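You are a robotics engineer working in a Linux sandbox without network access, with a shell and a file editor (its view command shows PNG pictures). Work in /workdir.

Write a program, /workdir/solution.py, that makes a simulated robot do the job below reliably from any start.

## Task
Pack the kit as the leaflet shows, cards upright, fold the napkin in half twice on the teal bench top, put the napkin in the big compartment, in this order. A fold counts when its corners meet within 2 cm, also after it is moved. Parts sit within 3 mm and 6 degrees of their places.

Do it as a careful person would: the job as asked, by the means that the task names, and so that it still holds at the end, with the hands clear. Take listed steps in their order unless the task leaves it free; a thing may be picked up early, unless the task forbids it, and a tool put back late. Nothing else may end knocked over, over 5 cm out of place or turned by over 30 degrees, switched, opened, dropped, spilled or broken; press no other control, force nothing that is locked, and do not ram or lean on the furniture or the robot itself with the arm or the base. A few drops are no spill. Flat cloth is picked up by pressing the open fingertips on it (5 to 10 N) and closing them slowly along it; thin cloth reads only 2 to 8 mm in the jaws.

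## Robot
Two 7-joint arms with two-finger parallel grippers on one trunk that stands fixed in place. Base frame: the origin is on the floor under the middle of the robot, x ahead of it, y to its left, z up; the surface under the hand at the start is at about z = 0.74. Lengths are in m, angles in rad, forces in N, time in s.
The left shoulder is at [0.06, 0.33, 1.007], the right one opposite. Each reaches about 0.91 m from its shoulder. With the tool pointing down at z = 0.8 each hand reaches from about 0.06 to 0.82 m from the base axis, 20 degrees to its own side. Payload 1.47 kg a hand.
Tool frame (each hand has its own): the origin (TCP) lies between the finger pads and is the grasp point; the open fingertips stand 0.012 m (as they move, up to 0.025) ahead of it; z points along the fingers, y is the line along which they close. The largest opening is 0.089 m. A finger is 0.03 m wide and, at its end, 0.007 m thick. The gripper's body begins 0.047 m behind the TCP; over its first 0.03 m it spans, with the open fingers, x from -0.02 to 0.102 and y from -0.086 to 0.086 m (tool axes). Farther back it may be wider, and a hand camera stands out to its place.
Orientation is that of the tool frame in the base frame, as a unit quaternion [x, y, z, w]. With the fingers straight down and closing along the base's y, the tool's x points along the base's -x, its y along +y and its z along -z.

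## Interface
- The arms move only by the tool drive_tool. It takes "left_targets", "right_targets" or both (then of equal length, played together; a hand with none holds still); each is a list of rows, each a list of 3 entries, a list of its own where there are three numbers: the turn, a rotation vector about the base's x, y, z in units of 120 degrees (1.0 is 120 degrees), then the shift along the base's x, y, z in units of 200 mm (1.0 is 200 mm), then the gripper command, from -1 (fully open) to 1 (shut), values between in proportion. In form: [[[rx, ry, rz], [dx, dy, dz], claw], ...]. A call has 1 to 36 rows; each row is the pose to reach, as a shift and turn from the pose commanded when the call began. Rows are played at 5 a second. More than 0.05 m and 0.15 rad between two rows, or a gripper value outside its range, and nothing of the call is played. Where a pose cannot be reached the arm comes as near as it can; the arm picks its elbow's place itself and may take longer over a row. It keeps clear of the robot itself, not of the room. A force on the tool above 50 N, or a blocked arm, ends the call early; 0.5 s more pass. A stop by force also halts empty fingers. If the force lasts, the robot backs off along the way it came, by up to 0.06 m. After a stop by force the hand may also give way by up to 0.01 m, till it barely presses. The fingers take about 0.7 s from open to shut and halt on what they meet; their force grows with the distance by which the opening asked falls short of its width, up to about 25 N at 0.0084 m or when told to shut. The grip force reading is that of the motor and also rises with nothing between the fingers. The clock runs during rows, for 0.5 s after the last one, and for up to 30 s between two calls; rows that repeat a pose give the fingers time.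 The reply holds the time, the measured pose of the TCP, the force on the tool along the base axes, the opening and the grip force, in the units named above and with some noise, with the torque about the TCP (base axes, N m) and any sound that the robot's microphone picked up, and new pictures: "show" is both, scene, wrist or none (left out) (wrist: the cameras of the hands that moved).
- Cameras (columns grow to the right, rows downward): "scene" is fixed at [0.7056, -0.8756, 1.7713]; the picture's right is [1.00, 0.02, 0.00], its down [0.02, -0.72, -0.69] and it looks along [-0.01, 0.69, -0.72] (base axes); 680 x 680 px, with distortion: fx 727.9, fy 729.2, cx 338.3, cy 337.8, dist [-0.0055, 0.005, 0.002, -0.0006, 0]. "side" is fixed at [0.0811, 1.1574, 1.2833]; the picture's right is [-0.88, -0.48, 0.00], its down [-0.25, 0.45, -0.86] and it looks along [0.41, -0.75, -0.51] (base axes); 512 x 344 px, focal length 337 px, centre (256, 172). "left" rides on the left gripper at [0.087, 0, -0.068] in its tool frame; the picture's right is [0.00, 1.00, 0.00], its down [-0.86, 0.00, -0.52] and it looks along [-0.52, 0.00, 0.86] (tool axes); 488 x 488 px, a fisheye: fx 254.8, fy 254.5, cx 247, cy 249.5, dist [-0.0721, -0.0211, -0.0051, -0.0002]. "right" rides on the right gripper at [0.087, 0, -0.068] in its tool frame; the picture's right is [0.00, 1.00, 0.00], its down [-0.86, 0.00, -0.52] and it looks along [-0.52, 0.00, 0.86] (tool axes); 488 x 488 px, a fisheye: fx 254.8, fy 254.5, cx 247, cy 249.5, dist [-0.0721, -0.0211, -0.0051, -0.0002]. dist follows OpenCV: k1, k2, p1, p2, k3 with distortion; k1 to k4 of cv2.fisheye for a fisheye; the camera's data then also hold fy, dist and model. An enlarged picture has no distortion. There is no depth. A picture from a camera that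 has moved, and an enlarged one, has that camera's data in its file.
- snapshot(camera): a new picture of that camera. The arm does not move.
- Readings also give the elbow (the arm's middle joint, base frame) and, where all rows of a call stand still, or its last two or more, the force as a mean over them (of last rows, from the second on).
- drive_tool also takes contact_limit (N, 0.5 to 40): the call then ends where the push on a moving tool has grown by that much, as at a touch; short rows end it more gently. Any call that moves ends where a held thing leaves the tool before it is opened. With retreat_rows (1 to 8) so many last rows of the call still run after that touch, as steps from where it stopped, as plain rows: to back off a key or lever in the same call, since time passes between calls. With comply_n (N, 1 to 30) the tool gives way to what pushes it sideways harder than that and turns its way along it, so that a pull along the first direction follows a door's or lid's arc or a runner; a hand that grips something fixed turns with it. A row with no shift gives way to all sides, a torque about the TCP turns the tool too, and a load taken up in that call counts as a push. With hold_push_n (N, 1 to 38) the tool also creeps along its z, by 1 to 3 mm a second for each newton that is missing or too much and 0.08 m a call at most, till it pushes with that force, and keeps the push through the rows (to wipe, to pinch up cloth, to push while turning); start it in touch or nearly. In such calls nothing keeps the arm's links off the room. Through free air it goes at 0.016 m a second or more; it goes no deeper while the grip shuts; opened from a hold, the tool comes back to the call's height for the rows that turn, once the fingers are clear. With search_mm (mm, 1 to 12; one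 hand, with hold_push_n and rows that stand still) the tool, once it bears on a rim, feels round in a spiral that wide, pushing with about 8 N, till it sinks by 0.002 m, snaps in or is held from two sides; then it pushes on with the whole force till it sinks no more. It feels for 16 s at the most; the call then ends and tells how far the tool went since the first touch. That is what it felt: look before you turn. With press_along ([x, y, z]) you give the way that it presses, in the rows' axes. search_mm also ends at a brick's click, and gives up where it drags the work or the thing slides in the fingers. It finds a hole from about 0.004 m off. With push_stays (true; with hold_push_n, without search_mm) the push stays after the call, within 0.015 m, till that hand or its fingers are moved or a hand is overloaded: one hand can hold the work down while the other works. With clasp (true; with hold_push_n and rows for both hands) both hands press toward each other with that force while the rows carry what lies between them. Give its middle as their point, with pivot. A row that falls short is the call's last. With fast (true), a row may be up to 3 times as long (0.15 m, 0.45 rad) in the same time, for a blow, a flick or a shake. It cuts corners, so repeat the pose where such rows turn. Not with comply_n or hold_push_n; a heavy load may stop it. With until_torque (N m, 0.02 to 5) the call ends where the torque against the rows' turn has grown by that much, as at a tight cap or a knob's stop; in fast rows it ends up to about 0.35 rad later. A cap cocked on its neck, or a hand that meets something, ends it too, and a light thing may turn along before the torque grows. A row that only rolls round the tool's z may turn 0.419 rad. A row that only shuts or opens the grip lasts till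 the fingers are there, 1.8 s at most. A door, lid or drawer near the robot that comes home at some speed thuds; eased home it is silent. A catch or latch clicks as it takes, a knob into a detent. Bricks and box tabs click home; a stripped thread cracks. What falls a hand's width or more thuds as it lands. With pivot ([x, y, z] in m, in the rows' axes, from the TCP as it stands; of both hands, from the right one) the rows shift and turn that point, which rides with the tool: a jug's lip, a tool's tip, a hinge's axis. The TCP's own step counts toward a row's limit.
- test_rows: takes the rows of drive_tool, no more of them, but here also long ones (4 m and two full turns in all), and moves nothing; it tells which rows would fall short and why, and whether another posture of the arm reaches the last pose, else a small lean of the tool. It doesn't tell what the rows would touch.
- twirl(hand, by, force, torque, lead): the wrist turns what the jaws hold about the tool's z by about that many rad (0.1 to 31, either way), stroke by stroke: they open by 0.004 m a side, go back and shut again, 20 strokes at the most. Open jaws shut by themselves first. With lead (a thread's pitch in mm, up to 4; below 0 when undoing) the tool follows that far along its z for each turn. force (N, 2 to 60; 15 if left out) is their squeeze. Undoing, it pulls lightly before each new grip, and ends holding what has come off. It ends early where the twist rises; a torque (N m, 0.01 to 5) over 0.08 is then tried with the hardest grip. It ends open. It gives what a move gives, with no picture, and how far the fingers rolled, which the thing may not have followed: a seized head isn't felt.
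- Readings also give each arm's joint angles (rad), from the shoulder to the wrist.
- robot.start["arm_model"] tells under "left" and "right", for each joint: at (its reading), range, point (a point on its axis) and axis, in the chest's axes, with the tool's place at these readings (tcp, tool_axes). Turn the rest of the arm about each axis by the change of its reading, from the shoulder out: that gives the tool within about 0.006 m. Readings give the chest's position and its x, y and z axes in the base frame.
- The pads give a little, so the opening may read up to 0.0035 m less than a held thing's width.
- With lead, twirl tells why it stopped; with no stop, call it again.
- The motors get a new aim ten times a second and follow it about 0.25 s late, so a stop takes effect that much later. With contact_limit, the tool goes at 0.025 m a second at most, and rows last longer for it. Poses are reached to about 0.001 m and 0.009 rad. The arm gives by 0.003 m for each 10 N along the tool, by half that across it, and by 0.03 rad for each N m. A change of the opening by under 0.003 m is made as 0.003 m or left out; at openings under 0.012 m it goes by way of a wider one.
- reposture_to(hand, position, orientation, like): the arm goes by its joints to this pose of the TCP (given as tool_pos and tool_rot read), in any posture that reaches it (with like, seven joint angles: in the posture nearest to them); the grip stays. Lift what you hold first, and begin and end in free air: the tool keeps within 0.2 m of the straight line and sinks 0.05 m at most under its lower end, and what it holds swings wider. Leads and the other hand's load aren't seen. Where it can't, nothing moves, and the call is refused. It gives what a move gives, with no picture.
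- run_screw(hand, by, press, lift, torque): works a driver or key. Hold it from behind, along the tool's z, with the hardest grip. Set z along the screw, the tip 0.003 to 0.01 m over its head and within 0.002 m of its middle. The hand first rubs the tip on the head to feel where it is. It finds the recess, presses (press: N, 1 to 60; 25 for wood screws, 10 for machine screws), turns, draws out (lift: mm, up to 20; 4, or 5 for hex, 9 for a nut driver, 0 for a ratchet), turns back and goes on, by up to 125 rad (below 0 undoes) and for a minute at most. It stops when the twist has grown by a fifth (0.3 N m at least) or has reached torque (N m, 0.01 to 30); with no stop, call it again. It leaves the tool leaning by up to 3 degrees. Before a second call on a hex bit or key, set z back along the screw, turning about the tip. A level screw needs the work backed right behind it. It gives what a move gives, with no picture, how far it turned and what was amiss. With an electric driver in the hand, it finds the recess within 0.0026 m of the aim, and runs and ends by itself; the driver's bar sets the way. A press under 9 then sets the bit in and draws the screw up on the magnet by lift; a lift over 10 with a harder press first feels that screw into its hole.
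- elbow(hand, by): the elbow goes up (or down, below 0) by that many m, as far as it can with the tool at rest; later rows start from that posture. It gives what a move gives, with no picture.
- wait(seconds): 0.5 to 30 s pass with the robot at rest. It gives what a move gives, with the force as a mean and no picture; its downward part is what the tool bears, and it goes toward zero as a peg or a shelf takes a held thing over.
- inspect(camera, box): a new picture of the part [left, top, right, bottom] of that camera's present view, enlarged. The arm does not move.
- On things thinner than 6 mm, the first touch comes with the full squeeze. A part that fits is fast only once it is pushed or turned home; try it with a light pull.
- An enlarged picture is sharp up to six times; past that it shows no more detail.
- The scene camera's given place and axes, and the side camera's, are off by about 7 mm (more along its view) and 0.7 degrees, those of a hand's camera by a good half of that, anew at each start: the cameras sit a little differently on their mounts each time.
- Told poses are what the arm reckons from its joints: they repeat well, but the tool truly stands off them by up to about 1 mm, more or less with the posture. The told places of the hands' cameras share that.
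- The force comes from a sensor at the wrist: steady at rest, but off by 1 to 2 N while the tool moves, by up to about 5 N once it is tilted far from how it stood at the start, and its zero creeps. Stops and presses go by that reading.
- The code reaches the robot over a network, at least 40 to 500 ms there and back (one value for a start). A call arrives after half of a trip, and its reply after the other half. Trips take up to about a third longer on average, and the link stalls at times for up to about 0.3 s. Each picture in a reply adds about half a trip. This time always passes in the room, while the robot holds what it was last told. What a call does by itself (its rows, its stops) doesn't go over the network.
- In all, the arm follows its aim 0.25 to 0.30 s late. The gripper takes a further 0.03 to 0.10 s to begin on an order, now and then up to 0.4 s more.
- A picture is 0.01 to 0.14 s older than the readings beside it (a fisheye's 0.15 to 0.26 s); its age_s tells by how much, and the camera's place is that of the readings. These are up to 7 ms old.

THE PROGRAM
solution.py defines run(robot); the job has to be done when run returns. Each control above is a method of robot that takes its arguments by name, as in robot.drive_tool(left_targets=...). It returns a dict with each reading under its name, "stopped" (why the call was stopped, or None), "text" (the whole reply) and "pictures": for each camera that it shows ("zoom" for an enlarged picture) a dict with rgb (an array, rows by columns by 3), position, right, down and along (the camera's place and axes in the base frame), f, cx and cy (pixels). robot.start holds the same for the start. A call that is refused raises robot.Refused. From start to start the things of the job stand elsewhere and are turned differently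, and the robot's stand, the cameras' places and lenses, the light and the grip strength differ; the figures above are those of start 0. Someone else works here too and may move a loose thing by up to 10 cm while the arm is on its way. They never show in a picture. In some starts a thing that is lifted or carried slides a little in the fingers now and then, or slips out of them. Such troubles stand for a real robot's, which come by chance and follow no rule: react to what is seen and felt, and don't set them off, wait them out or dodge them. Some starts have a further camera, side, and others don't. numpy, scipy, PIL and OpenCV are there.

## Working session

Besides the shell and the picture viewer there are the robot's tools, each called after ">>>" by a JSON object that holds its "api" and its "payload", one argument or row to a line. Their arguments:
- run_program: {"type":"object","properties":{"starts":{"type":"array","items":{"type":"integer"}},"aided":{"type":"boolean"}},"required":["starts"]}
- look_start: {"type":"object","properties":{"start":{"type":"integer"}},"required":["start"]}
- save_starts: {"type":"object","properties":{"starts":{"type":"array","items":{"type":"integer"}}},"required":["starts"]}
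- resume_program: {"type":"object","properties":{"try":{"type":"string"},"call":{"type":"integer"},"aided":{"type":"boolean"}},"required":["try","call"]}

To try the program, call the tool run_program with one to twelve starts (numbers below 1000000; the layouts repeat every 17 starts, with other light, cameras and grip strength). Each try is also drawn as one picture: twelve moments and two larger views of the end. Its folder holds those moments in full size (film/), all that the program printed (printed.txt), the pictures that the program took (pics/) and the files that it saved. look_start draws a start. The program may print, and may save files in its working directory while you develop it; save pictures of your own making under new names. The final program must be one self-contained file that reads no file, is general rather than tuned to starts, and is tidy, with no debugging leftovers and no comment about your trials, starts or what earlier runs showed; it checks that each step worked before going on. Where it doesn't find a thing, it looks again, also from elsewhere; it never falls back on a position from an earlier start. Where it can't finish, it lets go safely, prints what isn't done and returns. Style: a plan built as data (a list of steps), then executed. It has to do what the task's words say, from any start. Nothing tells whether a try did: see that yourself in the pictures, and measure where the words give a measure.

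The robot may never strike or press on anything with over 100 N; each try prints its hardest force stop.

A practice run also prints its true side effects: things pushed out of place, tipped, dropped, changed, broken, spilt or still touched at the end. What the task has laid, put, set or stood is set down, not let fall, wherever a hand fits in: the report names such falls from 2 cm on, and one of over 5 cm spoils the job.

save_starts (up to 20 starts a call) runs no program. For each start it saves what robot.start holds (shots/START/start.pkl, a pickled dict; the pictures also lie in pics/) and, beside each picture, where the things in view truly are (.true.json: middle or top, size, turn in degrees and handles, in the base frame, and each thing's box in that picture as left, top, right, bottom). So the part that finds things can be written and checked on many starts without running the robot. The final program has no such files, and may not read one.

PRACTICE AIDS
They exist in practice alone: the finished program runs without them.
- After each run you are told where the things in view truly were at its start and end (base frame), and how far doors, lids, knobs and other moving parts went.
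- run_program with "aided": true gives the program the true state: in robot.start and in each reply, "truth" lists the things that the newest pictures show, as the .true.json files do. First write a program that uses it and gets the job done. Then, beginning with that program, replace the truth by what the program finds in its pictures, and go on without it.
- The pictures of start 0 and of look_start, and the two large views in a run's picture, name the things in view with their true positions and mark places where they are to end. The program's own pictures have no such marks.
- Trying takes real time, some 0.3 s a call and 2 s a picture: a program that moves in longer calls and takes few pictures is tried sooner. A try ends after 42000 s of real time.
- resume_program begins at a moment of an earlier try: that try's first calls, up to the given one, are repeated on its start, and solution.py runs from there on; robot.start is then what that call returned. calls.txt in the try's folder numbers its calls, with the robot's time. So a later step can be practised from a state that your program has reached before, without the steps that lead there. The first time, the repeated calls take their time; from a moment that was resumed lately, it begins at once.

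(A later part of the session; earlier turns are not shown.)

View /tmp/m1.png

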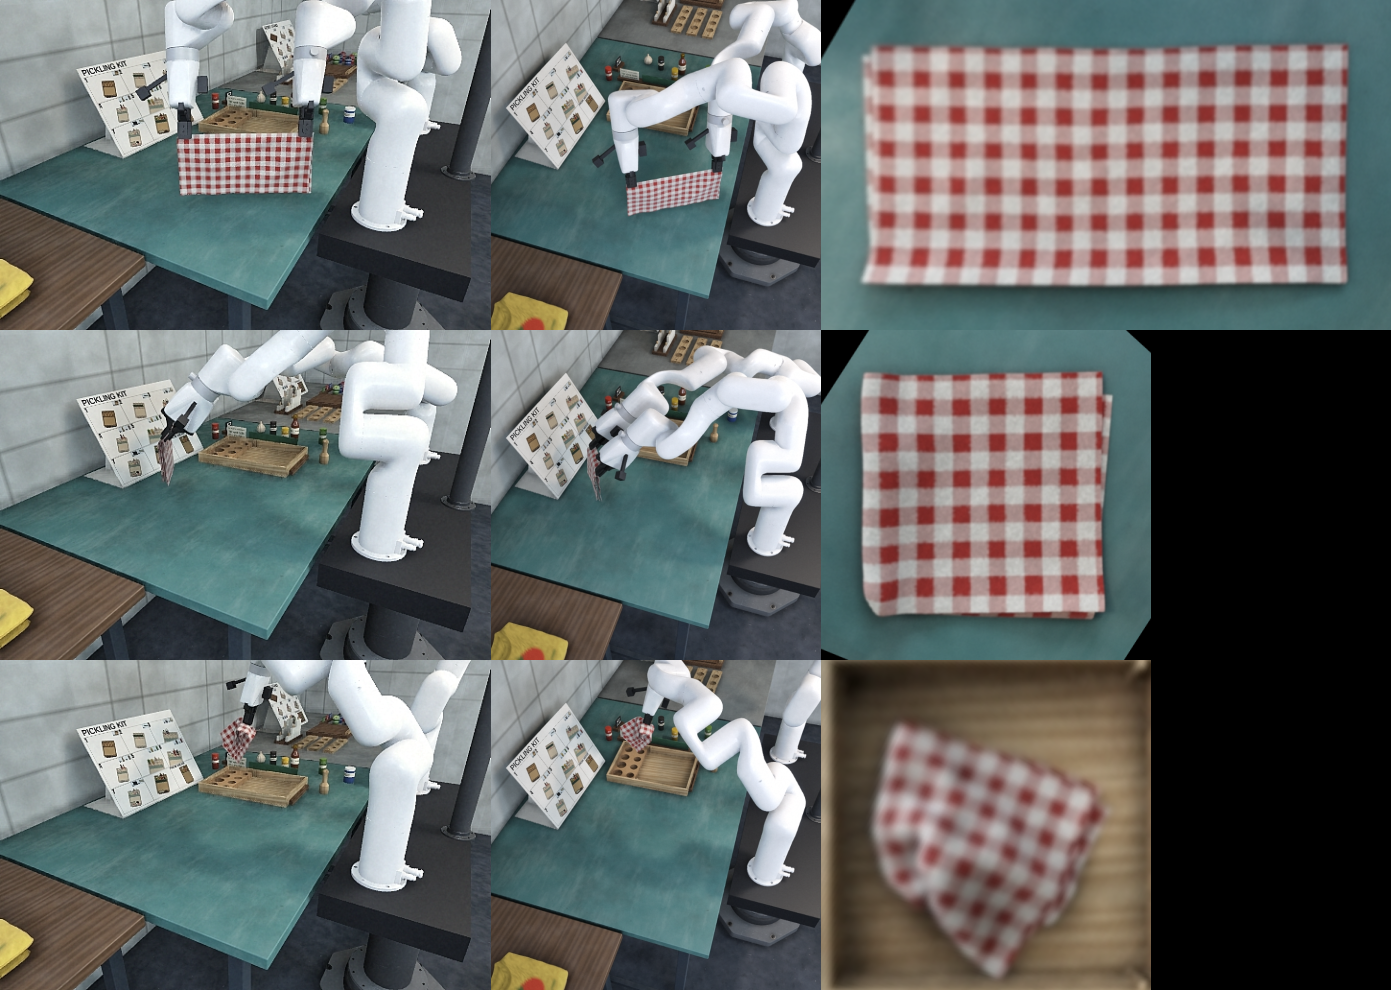

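```bash
cd /workdir; wc -l dev/p[0-9]_*.py; cat dev/p0_base.py dev/p1_hand.py
```

```text
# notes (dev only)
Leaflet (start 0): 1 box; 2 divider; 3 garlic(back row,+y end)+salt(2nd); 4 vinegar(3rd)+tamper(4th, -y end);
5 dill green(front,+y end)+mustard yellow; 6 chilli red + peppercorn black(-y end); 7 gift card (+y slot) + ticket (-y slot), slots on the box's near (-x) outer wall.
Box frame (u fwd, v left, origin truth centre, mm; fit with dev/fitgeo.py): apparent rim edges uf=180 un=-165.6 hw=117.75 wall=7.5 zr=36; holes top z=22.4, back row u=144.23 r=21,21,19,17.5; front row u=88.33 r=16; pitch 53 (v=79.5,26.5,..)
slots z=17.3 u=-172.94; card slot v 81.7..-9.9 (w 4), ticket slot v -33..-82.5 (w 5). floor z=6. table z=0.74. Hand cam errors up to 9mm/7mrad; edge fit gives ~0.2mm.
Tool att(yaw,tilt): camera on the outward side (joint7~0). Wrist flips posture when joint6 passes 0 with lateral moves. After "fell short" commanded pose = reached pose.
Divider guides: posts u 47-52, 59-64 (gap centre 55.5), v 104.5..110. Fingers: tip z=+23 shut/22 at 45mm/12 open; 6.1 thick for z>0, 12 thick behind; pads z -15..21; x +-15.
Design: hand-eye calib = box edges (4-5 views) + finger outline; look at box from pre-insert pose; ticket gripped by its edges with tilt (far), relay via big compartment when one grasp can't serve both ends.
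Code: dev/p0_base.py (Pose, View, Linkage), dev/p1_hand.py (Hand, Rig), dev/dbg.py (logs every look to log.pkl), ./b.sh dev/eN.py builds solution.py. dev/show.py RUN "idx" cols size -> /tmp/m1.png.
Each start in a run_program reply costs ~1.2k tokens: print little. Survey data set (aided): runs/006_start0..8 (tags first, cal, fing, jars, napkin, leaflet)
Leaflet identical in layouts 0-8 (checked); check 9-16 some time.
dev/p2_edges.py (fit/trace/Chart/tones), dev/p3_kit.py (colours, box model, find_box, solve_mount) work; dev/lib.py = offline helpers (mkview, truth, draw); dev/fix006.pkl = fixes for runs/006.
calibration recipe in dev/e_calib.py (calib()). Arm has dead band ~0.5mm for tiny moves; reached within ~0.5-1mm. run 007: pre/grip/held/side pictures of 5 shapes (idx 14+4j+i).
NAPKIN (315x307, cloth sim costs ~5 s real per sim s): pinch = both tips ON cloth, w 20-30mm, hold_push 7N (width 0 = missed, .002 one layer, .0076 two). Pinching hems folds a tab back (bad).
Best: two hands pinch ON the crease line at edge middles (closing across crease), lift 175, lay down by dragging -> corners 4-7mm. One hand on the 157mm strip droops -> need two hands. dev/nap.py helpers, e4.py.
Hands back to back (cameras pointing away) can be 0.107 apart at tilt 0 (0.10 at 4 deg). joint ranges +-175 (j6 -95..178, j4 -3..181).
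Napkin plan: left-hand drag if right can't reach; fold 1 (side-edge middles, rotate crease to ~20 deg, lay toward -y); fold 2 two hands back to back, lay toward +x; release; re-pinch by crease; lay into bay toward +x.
dev/p7_napkin.py (Cloth, find_cloth) good; dev/p8_fold.py (drag + fold 1 work, run 015). Build: ./b.sh dev/cal.py dev/e6.py. Pinch must close ALONG a free edge. Fold 2 pinch (w40, 7.5N) took only the top layer (width .0026).
  218 dev/p0_base.py
  191 dev/p1_hand.py
  191 dev/p2_edges.py
  104 dev/p3_kit.py
  162 dev/p4_parts.py
   86 dev/p5_plan.py
  306 dev/p6_pack.py
   56 dev/p7_napkin.py
  154 dev/p8_fold.py
 1468 total
from functools import cached_property

import cv2
import numpy as np
from scipy.spatial.transform import Rotation

HANDS = ('left', 'right')
BENCH = 0.74
MM = 0.001
UP = np.array([0.0, 0.0, 1.0])
EYE = np.array([0.087, 0.0, -0.068])      # the hand camera in the tool frame
GAZE = np.array([-0.516, 0.0, 0.857])     # its line of sight
OPEN = 0.0887
CRUISE = BENCH + 0.2                      # the TCP's least height on its way
rad = np.radians
norm = np.linalg.norm


class Trouble(Exception):
    """A step that cannot be finished."""


class Slipped(Trouble):
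    """What was held has left the fingers."""


# ---------------------------------------------------------------- geometry

def turn(vector):
    return cv2.Rodrigues(np.array(vector, float))[0]


def turn_of(matrix):
    return Rotation.from_matrix(matrix).as_rotvec()


def wrap(angle, period=2 * np.pi):
    return (angle + period / 2) % period - period / 2


def heading(angle):
    return np.array([np.cos(angle), np.sin(angle), 0.0])


def bearing(vector):
    return np.arctan2(vector[1], vector[0])


def unit(vectors):
    return vectors / (norm(vectors, axis=-1, keepdims=True) + 1e-12)


class Pose:
    """A place and an attitude; pose @ other chains two, pose(points) maps points."""

    def __init__(self, p=(0, 0, 0), R=np.eye(3)):
        self.p, self.R = np.array(p, float), np.array(R, float)

    def __matmul__(self, other):
        return Pose(self(other.p), self.R @ other.R)

    def __call__(self, points):
        return np.asarray(points, float) @ self.R.T + self.p

    def __add__(self, shift):
        return Pose(self.p + shift, self.R)

    def inv(self):
        return Pose(-self.p @ self.R, self.R.T)

    def nudged(self, x):
        """Shifted by x[:3] and turned by x[3:], both in its own axes."""
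        return self @ Pose(x[:3], turn(x[3:6]))

    def at_height(self, z):
        return Pose([self.p[0], self.p[1], z], self.R)

    def toward(self, other, share):
        return Pose(self.p + share * (other.p - self.p), turn(share * turn_of(other.R @ self.R.T)) @ self.R)

    def gap(self, other):
        return norm(other.p - self.p), norm(turn_of(other.R @ self.R.T))

    @property
    def yaw(self):
        return bearing(self.R[:, 0])


def upright(p, yaw=0.0):
    return Pose(p, turn([0, 0, yaw]))


def tool(p, yaw, tilt=0.0):
    """A tool pose: the camera stands out toward yaw, and the fingers lean that way by tilt."""
    return Pose(p, turn([0, 0, yaw]) @ turn([0, -tilt, 0]) @ np.diag([1.0, -1.0, -1.0]))


def viewpoint(target, yaw, tilt, distance):
    """The tool pose whose camera looks straight at the target."""
    R = tool(target, yaw, tilt).R
    return Pose(np.asarray(target) - R @ (GAZE * distance + EYE), R)


def overhead(target, yaw, height, tilt=0.17):
    """The tool pose whose camera stands straight over the target."""
    R = tool(target, yaw, tilt).R
    return Pose(np.asarray(target) + height * UP - R @ EYE, R)


def corners(low, high):
    return np.array([[x, y, z] for x in (low[0], high[0]) for y in (low[1], high[1]) for z in (low[2], high[2])])


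# ---------------------------------------------------------------- cameras

class View:
    """A picture, its lens, and the poses of the camera and of the hand that took it."""

    def __init__(self, data, hand=None, tcp=None, width=OPEN):
        self.rgb = data['rgb']
        u, _, vt = np.linalg.svd(np.array([data['right'], data['down'], data['along']], float).T)
        self.told = self.eye = Pose(data['position'], u @ vt)
        self.f = np.array([data['f'], data.get('fy', data['f'])])
        self.c = np.array([data['cx'], data['cy']]) - 0.5
        self.model, self.k = data.get('model'), data.get('dist')
        self.hand, self.tcp, self.width = hand, tcp, width

    def bend(self, angle):
        a2 = angle * angle
        return angle * (1 + a2 * (self.k[0] + a2 * (self.k[1] + a2 * (self.k[2] + a2 * self.k[3]))))

    def project(self, points, eye=None):
        eye = eye or self.eye
        local = (np.asarray(points, float) - eye.p) @ eye.R
        xy, z = local[..., :2], local[..., 2:]
        if self.model == 'fisheye':
            r = norm(xy, axis=-1, keepdims=True) + 1e-12
            return xy / r * self.bend(np.minimum(np.arctan2(r, z), 1.35)) * self.f + self.c
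        return xy / np.maximum(z, 1e-4) * self.f + self.c

    def inside(self, pixels, margin=3):
        ok = (pixels.min(-1) > margin) & (pixels[..., 0] < self.rgb.shape[1] - 1 - margin)
        ok &= pixels[..., 1] < self.rgb.shape[0] - 1 - margin
        return ok & (norm(pixels - self.c, axis=-1) < 236 - margin) if self.model == 'fisheye' else ok


def sample(image, pixels):
    """The image's values at an array of pixel positions."""
    flat = np.clip(pixels, -9, 9000).reshape(-1, 2).astype(np.float32)
    count = len(flat)
    flat = np.concatenate([flat, np.zeros((-count % 1024 or 1024, 2), np.float32)]).reshape(-1, 1024, 2)
    values = cv2.remap(image, flat, None, cv2.INTER_LINEAR)
    return values.reshape(-1, *image.shape[2:])[:count].reshape(*pixels.shape[:-1], *image.shape[2:])


# ---------------------------------------------------------------- arms

class Linkage:
    """The joints of one arm, to tell which poses it reaches and in which posture."""

    def __init__(self, model, chest):
        self.zero = np.array(model['at'])
        self.limits = np.array(model['range'])
        self.points = chest(model['point'])
        self.axes = unit(np.array(model['axis'])) @ chest.R.T
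        self.tcp = chest @ Pose(model['tcp'], np.array(model['tool_axes']).T)
        self.shoulder = self.points[0]

    def forward(self, joints):
        """The tool's pose, and the points and axes of the joints."""
        R, p, points, axes = np.eye(3), np.zeros(3), [], []
        for point, axis, angle in zip(self.points, self.axes, joints - self.zero):
            points.append(R @ point + p)
            axes.append(R @ axis)
            R = R @ turn(axis * angle)
            p = points[-1] - R @ point
        return Pose(p, R) @ self.tcp, np.array(points), np.array(axes)

    def spare(self, pose):
        """How much reach is left at this pose, with the wrist on the shoulder's side."""
        way = self.shoulder - pose([0, 0, -0.247])
        along = way @ pose.R[:, 2]
        return 0.649 - np.hypot(along, norm(way - along * pose.R[:, 2]) - 0.076)

    def azimuth(self, point):
        return bearing(np.asarray(point) - self.shoulder)

    def eased(self, pose, spare=0.015):
        """The pose, leaning about the fingertips away from the shoulder as far as the reach needs."""
        tips, leaning = pose([0, 0, 0.023]), pose
        axis = heading(self.azimuth(pose.p) - np.pi / 2)
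        for angle in np.arange(0.01, 0.9, 0.01):
            if self.spare(leaning) >= spare:
                break
            leaning = Pose(tips, turn(angle * axis)) @ (pose + -tips)
        return leaning

    def swing(self, pose):
        """How far the hand is turned from pointing its camera away from the shoulder."""
        return wrap(pose.yaw - self.azimuth(pose.p))

    def posture(self, pose):
        """Joint angles for the pose with the elbow up and the wrist unflipped, or None."""
        start = self.azimuth(pose.p)
        joints = np.array([start * self.axes[0, 2], 0.2, 0, 1.6, 0, 1.2, -self.swing(pose)])
        weights = np.array([1, 1, 0.6, 1, 0.6, 1, 1.5])
        for step in range(70):
            now, points, axes = self.forward(joints)
            error = np.concatenate([pose.p - now.p, 0.3 * turn_of(pose.R @ now.R.T)])
            if step > 35 and norm(error) < 1e-4:
                inside = (joints > self.limits[:, 0] + 0.12) & (joints < self.limits[:, 1] - 0.12)
                return joints if inside.all() else None
            J = np.vstack([np.cross(axes, now.p - points).T, 0.3 * axes.T]) * weights
            inverse = J.T @ np.linalg.inv(J @ J.T + 2e-4 * np.eye(6))
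            wish = -0.3 * joints * [0, 0, 1, 0, 1, 0, 0] * (step < 35)
            change = weights * (inverse @ (error - J @ wish) + wish)
            joints = joints + change * min(1, 0.3 / (abs(change).max() + 1e-9))
        return None


def claw_for(width):
    return float(np.clip(1 - 2 * width / 0.0893, -1, 1))


def easing(count):
    shares = np.arange(1, count + 1) / count
    return shares - 0.2 * np.sin(2 * np.pi * shares) / (2 * np.pi)


def between(start, goals, pace, arm=0.2):
    """Poses from start through the goals, at most pace apart, easing in and out of each leg."""
    poses = []
    for goal in goals:
        length, angle = start.gap(goal)
        count = int(np.ceil(1.2 * max(length / pace, angle / min(0.14, pace / arm), 1e-6)))
        poses += [start.toward(goal, share) for share in easing(count)]
        start = goal
    return poses


def row(start, pose, claw):
    return [(turn_of(pose.R @ start.R.T) / rad(120)).tolist(), ((pose.p - start.p) / 0.2).tolist(), float(claw)]


class Hand:
    """One arm with its gripper and camera."""

    def __init__(self, rig, name):
        start = rig.robot.start
        self.rig, self.robot, self.name = rig, rig.robot, name
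        chest = Pose(start['chest position'], np.array(start['chest axes']).T)
        self.arm = Linkage(start['arm_model'][name], chest)
        self.side = 1 if name == 'left' else -1
        self.rest = tool([0.4, 0.6 * self.side, 1.05], 0.6 * self.side, 0.1)
        self.claw = -1.0
        self.lens = View(start['pictures'][name])
        self.mount = self.pose.inv() @ self.lens.told
        self.fix = np.zeros(6)

    def read(self, what):
        return np.array(self.rig.reading[f'{self.name}_{what}'])

    @property
    def pose(self):
        return Pose(self.read('tool_pos'), Rotation.from_quat(self.read('tool_rot')).as_matrix())

    @property
    def width(self):
        return float(self.read('gripper_width'))

    def play(self, poses, claws=None, **options):
        return self.rig.play({self: poses}, {self: claws} if claws is not None else {}, **options)

    def move(self, *goals, pace=0.045, hold=0, **options):
        return self.play(between(self.pose, goals, pace) + [goals[-1]] * hold, **options)

    def route(self, goal, height=CRUISE):
        """Three stations to the goal: up clear of the bench, half way round, and over the goal."""
        first, last = (pose.at_height(max(pose.p[2], height)) for pose in (self.pose, goal))
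        half = first.toward(last, 0.5)
        swings = self.arm.swing(first), self.arm.swing(last)
        if abs(swings[0] - swings[1]) > 2:
            half = tool(half.p, self.arm.azimuth(half.p) + np.mean(swings))
        return [self.arm.eased(pose) for pose in (first, half, last)]

    def travel(self, stations, pace=0.045):
        """Goes through the stations in short legs, and undoes any twist that the upper arm gathers on the way."""
        for station in stations:
            start = self.pose
            count = int(start.gap(station)[0] / 0.22) + 1
            for k in range(count):
                pose = self.arm.eased(start.toward(station, (k + 1) / count))
                stopped = self.move(pose, pace=pace)
                if self.wound and 'left the tool' not in (stopped or ''):
                    stopped = self.unwind(pose)
                if stopped and 'out of reach' not in stopped:
                    return stopped
        return stopped

    def go(self, goal, hold=0):
        """Takes the empty hand to the goal over the tops of things."""
        self.travel(self.route(goal))
        return self.move(goal, hold=hold)

    @property
    def wound(self):
        joints = self.read('joint angles')
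        return abs(joints[2]) > (1.0 if joints[1] < 0.3 else 1.6) or abs(joints[4]) > 2.1

    def unwind(self, goal):
        """Rises, takes a plain posture well over the goal, and comes down on it."""
        high = self.arm.eased(goal.at_height(max(goal.p[2], BENCH + 0.27)))
        self.move(self.arm.eased(self.pose.at_height(high.p[2])))
        before = self.read('joint angles')
        ok = self.reposture(high)
        say(' UNWIND', self.name, ok, np.degrees(before).round(), np.degrees(self.read('joint angles')).round())
        return self.move(high, goal)

    def grip(self, width):
        """Sets the opening; a width of 0 squeezes with the full force."""
        return self.rig.grip([self], width)

    def reposture(self, pose):
        joints = self.arm.posture(pose)
        if joints is None:
            return False
        try:
            self.rig.note(self.robot.reposture_to(
                hand=self.name, position=pose.p.tolist(), like=joints.tolist(),
                orientation=Rotation.from_matrix(pose.R).as_quat().tolist()))
        except self.robot.Refused:
            return False
        return True

    def park(self):
        if self.pose.gap(self.rest)[0] > 0.02:
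            self.go(self.rest)

    def look(self, points=None, pad=5):
        """A new picture from this hand: the whole fisheye, or enlarged round the points."""
        if points is None:
            data = self.rig.note(self.robot.snapshot(camera=self.name))['pictures'][self.name]
        else:
            pixels = self.lens.project(points, (self.pose @ self.mount).nudged(self.fix))
            middle = np.clip((pixels.min(0) + pixels.max(0)) / 2, 60, 428)
            half = np.clip(np.ptp(pixels, axis=0).max() / 2 + pad, 30, 150)
            box = np.clip([middle - half, middle + half], 0, 488).ravel().astype(int).tolist()
            data = self.rig.note(self.robot.inspect(camera=self.name, box=box))['pictures']['zoom']
        view = View(data, self, None, self.width)
        view.tcp = view.told @ self.mount.inv()
        view.eye = view.told.nudged(self.fix)
        return view


class Rig:
    """The robot with its latest readings."""

    def __init__(self, robot):
        self.robot, self.reading = robot, dict(robot.start)
        self.left, self.right = self.hands = [Hand(self, name) for name in HANDS]

    def other(self, hand):
        return self.left if hand is self.right else self.right

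    def note(self, reply):
        self.reading.update(reply)
        return reply

    def play(self, paths, claws, **options):
        """Drives each hand through its poses, one a row; tells why that ended early, if it did."""
        starts = {hand: hand.pose for hand in paths}
        steps = {hand: [(starts[hand], hand.claw)] for hand in paths}
        for k, poses in enumerate(zip(*paths.values())):
            gaps = np.array([steps[hand][-1][0].gap(pose) for hand, pose in zip(paths, poses)])
            count = int((gaps / [0.049, 0.147]).max()) + 1
            for hand, pose in zip(paths, poses):
                last, claw = steps[hand][-1][0], claws[hand][k] if hand in claws else hand.claw
                steps[hand] += [(last.toward(pose, (j + 1) / count), claw) for j in range(count)]
        for first in range(1, max(map(len, steps.values())), 36):
            rows = {}
            for hand in paths:
                part = steps[hand][first:first + 36]
                rows[hand.name + '_targets'] = [row(starts[hand], pose, claw) for pose, claw in part]
                starts[hand], hand.claw = part[-1]
            reply = self.note(self.robot.drive_tool(**rows, **options))
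            short = [str(value) for key, value in reply.items() if 'out of reach' in key]
            if reply['stopped'] or short:
                return reply['stopped'] or 'out of reach: ' + short[0]
        return None

    def move(self, goals, pace=0.045, hold=0, **options):
        """Moves the hands together, each through its own list of goals."""
        paths = {hand: [hand.pose] for hand in goals}
        for leg in zip(*goals.values()):
            count = max(len(between(paths[hand][-1], [goal], pace)) for hand, goal in zip(goals, leg))
            for hand, goal in zip(goals, leg):
                paths[hand] += [paths[hand][-1].toward(goal, share) for share in easing(count)]
        return self.play({hand: path[1:] + path[-1:] * hold for hand, path in paths.items()}, {}, **options)

    def go(self, goals, hold=0):
        """Takes the hands to their goals over the tops of things."""
        return self.move({hand: hand.route(goal) + [goal] for hand, goal in goals.items()}, hold=hold)

    def grip(self, hands, width, rows=2):
        return self.play({hand: [hand.pose] * rows for hand in hands}, {hand: [claw_for(width)] * rows for hand in hands})

    def carry(self, grips, frames):
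        """Takes the hands along with a moving frame, in which grips gives their poses."""
        return self.play({hand: [hand.arm.eased(frame @ grip) for frame in frames] for hand, grip in grips.items()}, {})
```

```bash
cd /workdir; cat dev/p7_napkin.py dev/p8_fold.py
```

```text
# ---------------------------------------------------------------- the napkin

class Cloth:
    """The napkin's outline on the bench."""

    def __init__(self, outline):
        self.outline = outline
        middle, _, angle = cv2.minAreaRect((outline[:, :2] / MM).astype(np.float32))
        self.frame = upright([middle[0] * MM, middle[1] * MM, BENCH], rad(angle))

    def facing(self, angle):
        """Its frame, with x along the side nearest to this heading."""
        return upright(self.frame.p, angle + wrap(self.frame.yaw - angle, np.pi / 2))

    def corners(self, angle):
        """Its corners in that frame's order: back right, front right, front left, back left."""
        local = self.facing(angle).inv()(self.outline)
        return np.array([self.outline[np.argsort(local @ [x, y, 0])[-2:]].mean(0)
                         for x, y in ((-1, -1), (1, -1), (1, 1), (-1, 1))])

    def sides(self, angle):
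        """The lengths of its two sides along the heading, and of the two across it."""
        points = self.corners(angle)
        return norm(points - np.roll(points, -1, 0), axis=1)[[0, 2, 1, 3]].reshape(2, 2)

    def line(self, angle, share, inset):
        """Two points inset from its edges on a line along the heading, at this share of its width from the right."""
        points = self.corners(angle)
        back, front = points[:2] + share * (points[:1:-1] - points[:2])
        frame = upright((back + front) / 2, bearing(front - back))
        x, y, _ = frame.inv()(self.outline).T
        near = (abs(y) < 0.015) & (abs(x) > 0.35 * norm(front - back))
        ends = [np.median(x[near & (x * side > 0)]) if (near & (x * side > 0)).any()
                else side * norm(front - back) / 2 for side in (-1, 1)]
        return frame([[ends[0] + inset, 0, 0], [ends[1] - inset, 0, 0]])


def find_cloth(view, height=0.002):
    """The outline of the red and white check in one picture, or None."""
    def disc(cells):
        return cv2.getStructuringElement(cv2.MORPH_ELLIPSE, (cells, cells))

    chart = Chart([view], view.eye.p - 0.5, view.eye.p + 0.5, 0.0015)
    (tone, seen), = chart.seen(height)
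    plain = seen & (tone[..., 1] > -0.13)
    red = cv2.morphologyEx((plain & (tone[..., 0] > 0.6)).astype(np.uint8), cv2.MORPH_OPEN, disc(3))
    check = cv2.morphologyEx(cv2.morphologyEx(red, cv2.MORPH_CLOSE, disc(25)), cv2.MORPH_OPEN, disc(25))
    if not check.any():
        return None
    white = np.percentile(tone[..., 0][check > 0], 10)
    cloth = (plain & (tone[..., 0] > 0.6 * white)).astype(np.uint8) & cv2.dilate(check, disc(45)) & cv2.dilate(red, disc(33))
    cloth = cv2.morphologyEx(cv2.morphologyEx(cloth, cv2.MORPH_CLOSE, disc(3)), cv2.MORPH_OPEN, np.ones((3, 3)))
    cells = max(cv2.findContours(cloth, cv2.RETR_EXTERNAL, cv2.CHAIN_APPROX_NONE)[0], key=cv2.contourArea)
    return Cloth(chart.grid[cells[:, 0, 1], cells[:, 0, 0]]) if cv2.contourArea(cells) * chart.cell ** 2 > 0.008 else None


INSET = 0.02        # from a cloth's edge to the middle of the fingertips
LEAN = rad(4)       # hands that work back to back lean this much toward each other


def see_napkin(rig, near, height=0.4):
    """Looks down on the napkin, first over the given point and then round it."""
    hand = rig.left
    rig.right.park()
    hand.grip(OPEN)
    spots = [near + np.array(shift) for shift in ([0, 0, 0], [0, 0.15, 0], [-0.15, -0.15, 0], [0.1, 0, 0])]
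    for _ in range(7):
        spot = np.clip(spots.pop(0), [0.36, -0.3, BENCH], [0.68, 0.65, BENCH])
        hand.go(overhead(spot, 0, height), hold=3)
        view = hand.look()
        cloth = find_cloth(view)
        if cloth:
            pixels = view.project(cloth.outline)
            if view.inside(pixels, 12).all() and not sample(cv2.dilate(gripper_mask(view), np.ones((9, 9))), pixels).any():
                return cloth
            spots.insert(0, cloth.frame.p)
            height = min(0.48, height + 0.03)
        if not spots:
            break
    raise Trouble('the napkin is not to be seen whole')


def touch_down(rig, spots, opening, layers):
    """Brings each hand's open fingertips just over its spot (point, yaw, tilt) on the cloth."""
    poses = {hand: tips_at(point + (0.003 + 0.0015 * layers) * UP, yaw, tilt, opening) for hand, (point, yaw, tilt) in spots.items()}
    middle = np.mean([pose.p for pose in poses.values()], 0)
    for hand, pose in poses.items():
        hand.grip(opening)
        apart = (pose.p - middle) * max(0, 0.14 / (norm(pose.p - middle) + 1e-9) - 1)
        hand.go(hand.arm.eased(pose + (0.07 * UP + apart)))
    rig.move({hand: [pose + 0.02 * UP, pose] for hand, pose in poses.items()}, pace=0.025)


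def pinch(rig, spots, opening, layers):
    """Presses the open fingertips on the cloth and closes them slowly; tells if they caught it."""
    touch_down(rig, spots, opening, layers)
    widths = np.concatenate([np.full(7, opening), np.linspace(opening, 0, 2 + int(opening / 0.006))[1:], np.zeros(4)])
    stopped = rig.play({hand: [hand.pose] * len(widths) for hand in spots}, {hand: [claw_for(w) for w in widths] for hand in spots},
                       hold_push_n=7.5 if layers == 1 else 10, press_along=[0, 0, -1])
    rig.move({hand: [hand.arm.eased(hand.pose + 0.03 * UP)] for hand in spots}, pace=0.02, hold=1)
    say('pinch', stopped, [(h.name, h.width, float(h.read('finger_force'))) for h in spots])
    return all(hand.width > 0.001 for hand in spots)


def let_go(rig, hands, way, wipe=0.025, opening=0.04):
    """Opens the fingers ahead, wipes the pleat over with the finger behind it, and lifts the hands."""
    steps = [(share * opening, 0.0) for share in (0.3, 0.6, 1, 1)] + [(opening, share) for share in (0.3, 0.6, 1)]
    paths = {hand: [hand.pose + (width / 2 * (way + abs(hand.pose.R[2, 1]) * UP) + share * (wipe * way + 0.008 * UP))
                    for width, share in steps] for hand in hands}
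    rig.play(paths, {hand: [claw_for(width) for width, _ in steps] for hand in hands})
    rig.move({hand: [hand.arm.eased(hand.pose + 0.1 * UP)] for hand in hands})


def pair_frame(rig):
    """A frame between the fingertips of both hands, with x from the right to the left one."""
    right, left = (hand.pose([0, 0, fingertip(0)]) for hand in (rig.right, rig.left))
    return upright((right + left) / 2, bearing(left - right))


def pull_taut(rig):
    """Draws the hands apart till the cloth between them pulls."""
    way = pair_frame(rig).R[:, 0]
    for step in [0.012] + [0.002] * 9:
        rig.move({hand: [hand.arm.eased(hand.pose + step * hand.side * way)] for hand in rig.hands}, hold=2)
        pull = -(rig.left.read('contact_force') - rig.right.read('contact_force')) @ way / 2
        if pull > 1.5:
            break
    say('taut', round(norm(rig.left.pose.p - rig.right.pose.p), 4), round(pull, 2))


def hang_and_lay(rig, hands, frame, length, end, way, rolls, lift=0.02, run=0.04):
    """Lifts the pinched cloth till it hangs, and draws it out flat along the way till the frame is at the end.

    The hands lean along the way by the rolls: by the first while the cloth hangs, by the second at the end.
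    """
    def rolled(frame, angle):
        return Pose(frame.p, turn(angle * np.cross(UP, way)) @ frame.R)

    grips = {hand: frame.inv() @ hand.pose for hand in hands}
    top = end.p[2] + length + lift
    touch = rolled(end, rolls[0]) + ((length - 0.016) * (UP - way) - run * way)
    begin = touch + (0.02 * UP - 0.02 * way)
    end = rolled(end, rolls[1]) + 0.007 * np.sin(rolls[1]) * UP
    stopped = rig.carry(grips, between(frame, [frame.at_height(top), begin.at_height(top)], 0.03) + [begin.at_height(top)] * 2)
    probe(rig, 'hang', hands, way)
    stopped = stopped or rig.carry(grips, between(begin.at_height(top), [begin, touch, end + (0.016 * UP - 0.02 * way), end], 0.02))
    assert not stopped, stopped
    probe(rig, 'laid', hands, way)


def wall_line(box):
    """The y of the box's left side at its widest."""
    return box([[-0.18, 0.118, 0], [0.18, 0.118, 0]])[:, 1].max()


def first_spots(rig, cloth):
    right, left = cloth.line(np.pi / 2, 0.5, INSET)
    yaw = bearing(left - right) + SKEW
    return {rig.right: (right, yaw, LEAN), rig.left: (left, yaw, 0.0)}


def draw_napkin_near(rig, box, cloth):
    """Slides the napkin toward the robot under one hand's fingertips, till the right hand reaches the middle of its edge."""
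    if rig.right.arm.spare(tips_at(*first_spots(rig, cloth)[rig.right], 0)) > 0.012:
        return cloth
    point, far = cloth.line(0, 0.5, 0.03)
    hand = rig.left
    touch_down(rig, {hand: (point, bearing(far - point), 0.0)}, 0.07, 1)
    end = tips_at([0.31, wall_line(box) + 0.18, 0], 0.0, 0.0, 0.07).at_height(hand.pose.p[2])
    path = between(hand.pose, [end], 0.02)
    say('drag', hand.play([hand.pose] * 6 + path, hold_push_n=3, press_along=[0, 0, -1]))
    hand.move(hand.pose + 0.04 * UP)
    return see_napkin(rig, hand.pose.p + [0.13, 0, 0])


def fold_first(rig, box, cloth):
    length = cloth.sides(np.pi / 2)[1].mean() / 2
    assert pinch(rig, first_spots(rig, cloth), 0.036, 1)
    pull_taut(rig)
    strip = upright([0.43, min(wall_line(box) + 0.25, 0.335), BENCH + 0.005], rad(30))
    way = -strip.R[:, 1]
    hang_and_lay(rig, rig.hands, pair_frame(rig), length, strip + length / 2 * way, way, (rad(22), rad(10)))
    let_go(rig, rig.hands, way)
    return see_napkin(rig, strip.p, 0.34)


def fold_second(rig, box, cloth):
    length = cloth.sides(rad(120))[1].mean() / 2
    right, left = cloth.line(rad(120), 0.5, INSET2)
    yaw = bearing(left - right)
    assert pinch(rig, {rig.right: (right, yaw + np.pi, -LEAN), rig.left: (left, yaw, -LEAN)}, OPENING2, 2)
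    crease = upright([0.52, wall_line(box) + 0.135, BENCH + 0.006], rad(120))
    way = crease.R[:, 1]
    hang_and_lay(rig, rig.hands, pair_frame(rig), length, crease, way, ROLLS2)
    let_go(rig, rig.hands, way)
    return see_napkin(rig, crease.p - 0.08 * way, 0.3)


def stow_napkin(rig, box, cloth):
    hand, way = rig.left, -box.R[:, 0]
    point, far = cloth.line(rad(30), 0.5, INSET3)
    length = norm(far - point) + INSET3
    assert pinch(rig, {hand: (point, bearing(far - point), 0.0)}, OPENING3, 4)
    frame = upright(hand.pose([0, 0, fingertip(0)]), hand.pose.yaw)
    end = upright(box(BAY + [(INSET3 - length) / 2, 0, 0.008]), box.yaw)
    hang_and_lay(rig, [hand], frame, length + 0.005, end, way, ROLLS3, lift=0.08, run=0.0)
    let_go(rig, [hand], 0 * UP, 0, 0.06)
SKEW, INSET2, OPENING2, ROLLS2, INSET3, OPENING3, ROLLS3 = 0.0, 0.014, 0.054, (rad(42), rad(32)), 0.02, 0.044, (rad(15), rad(5))
```

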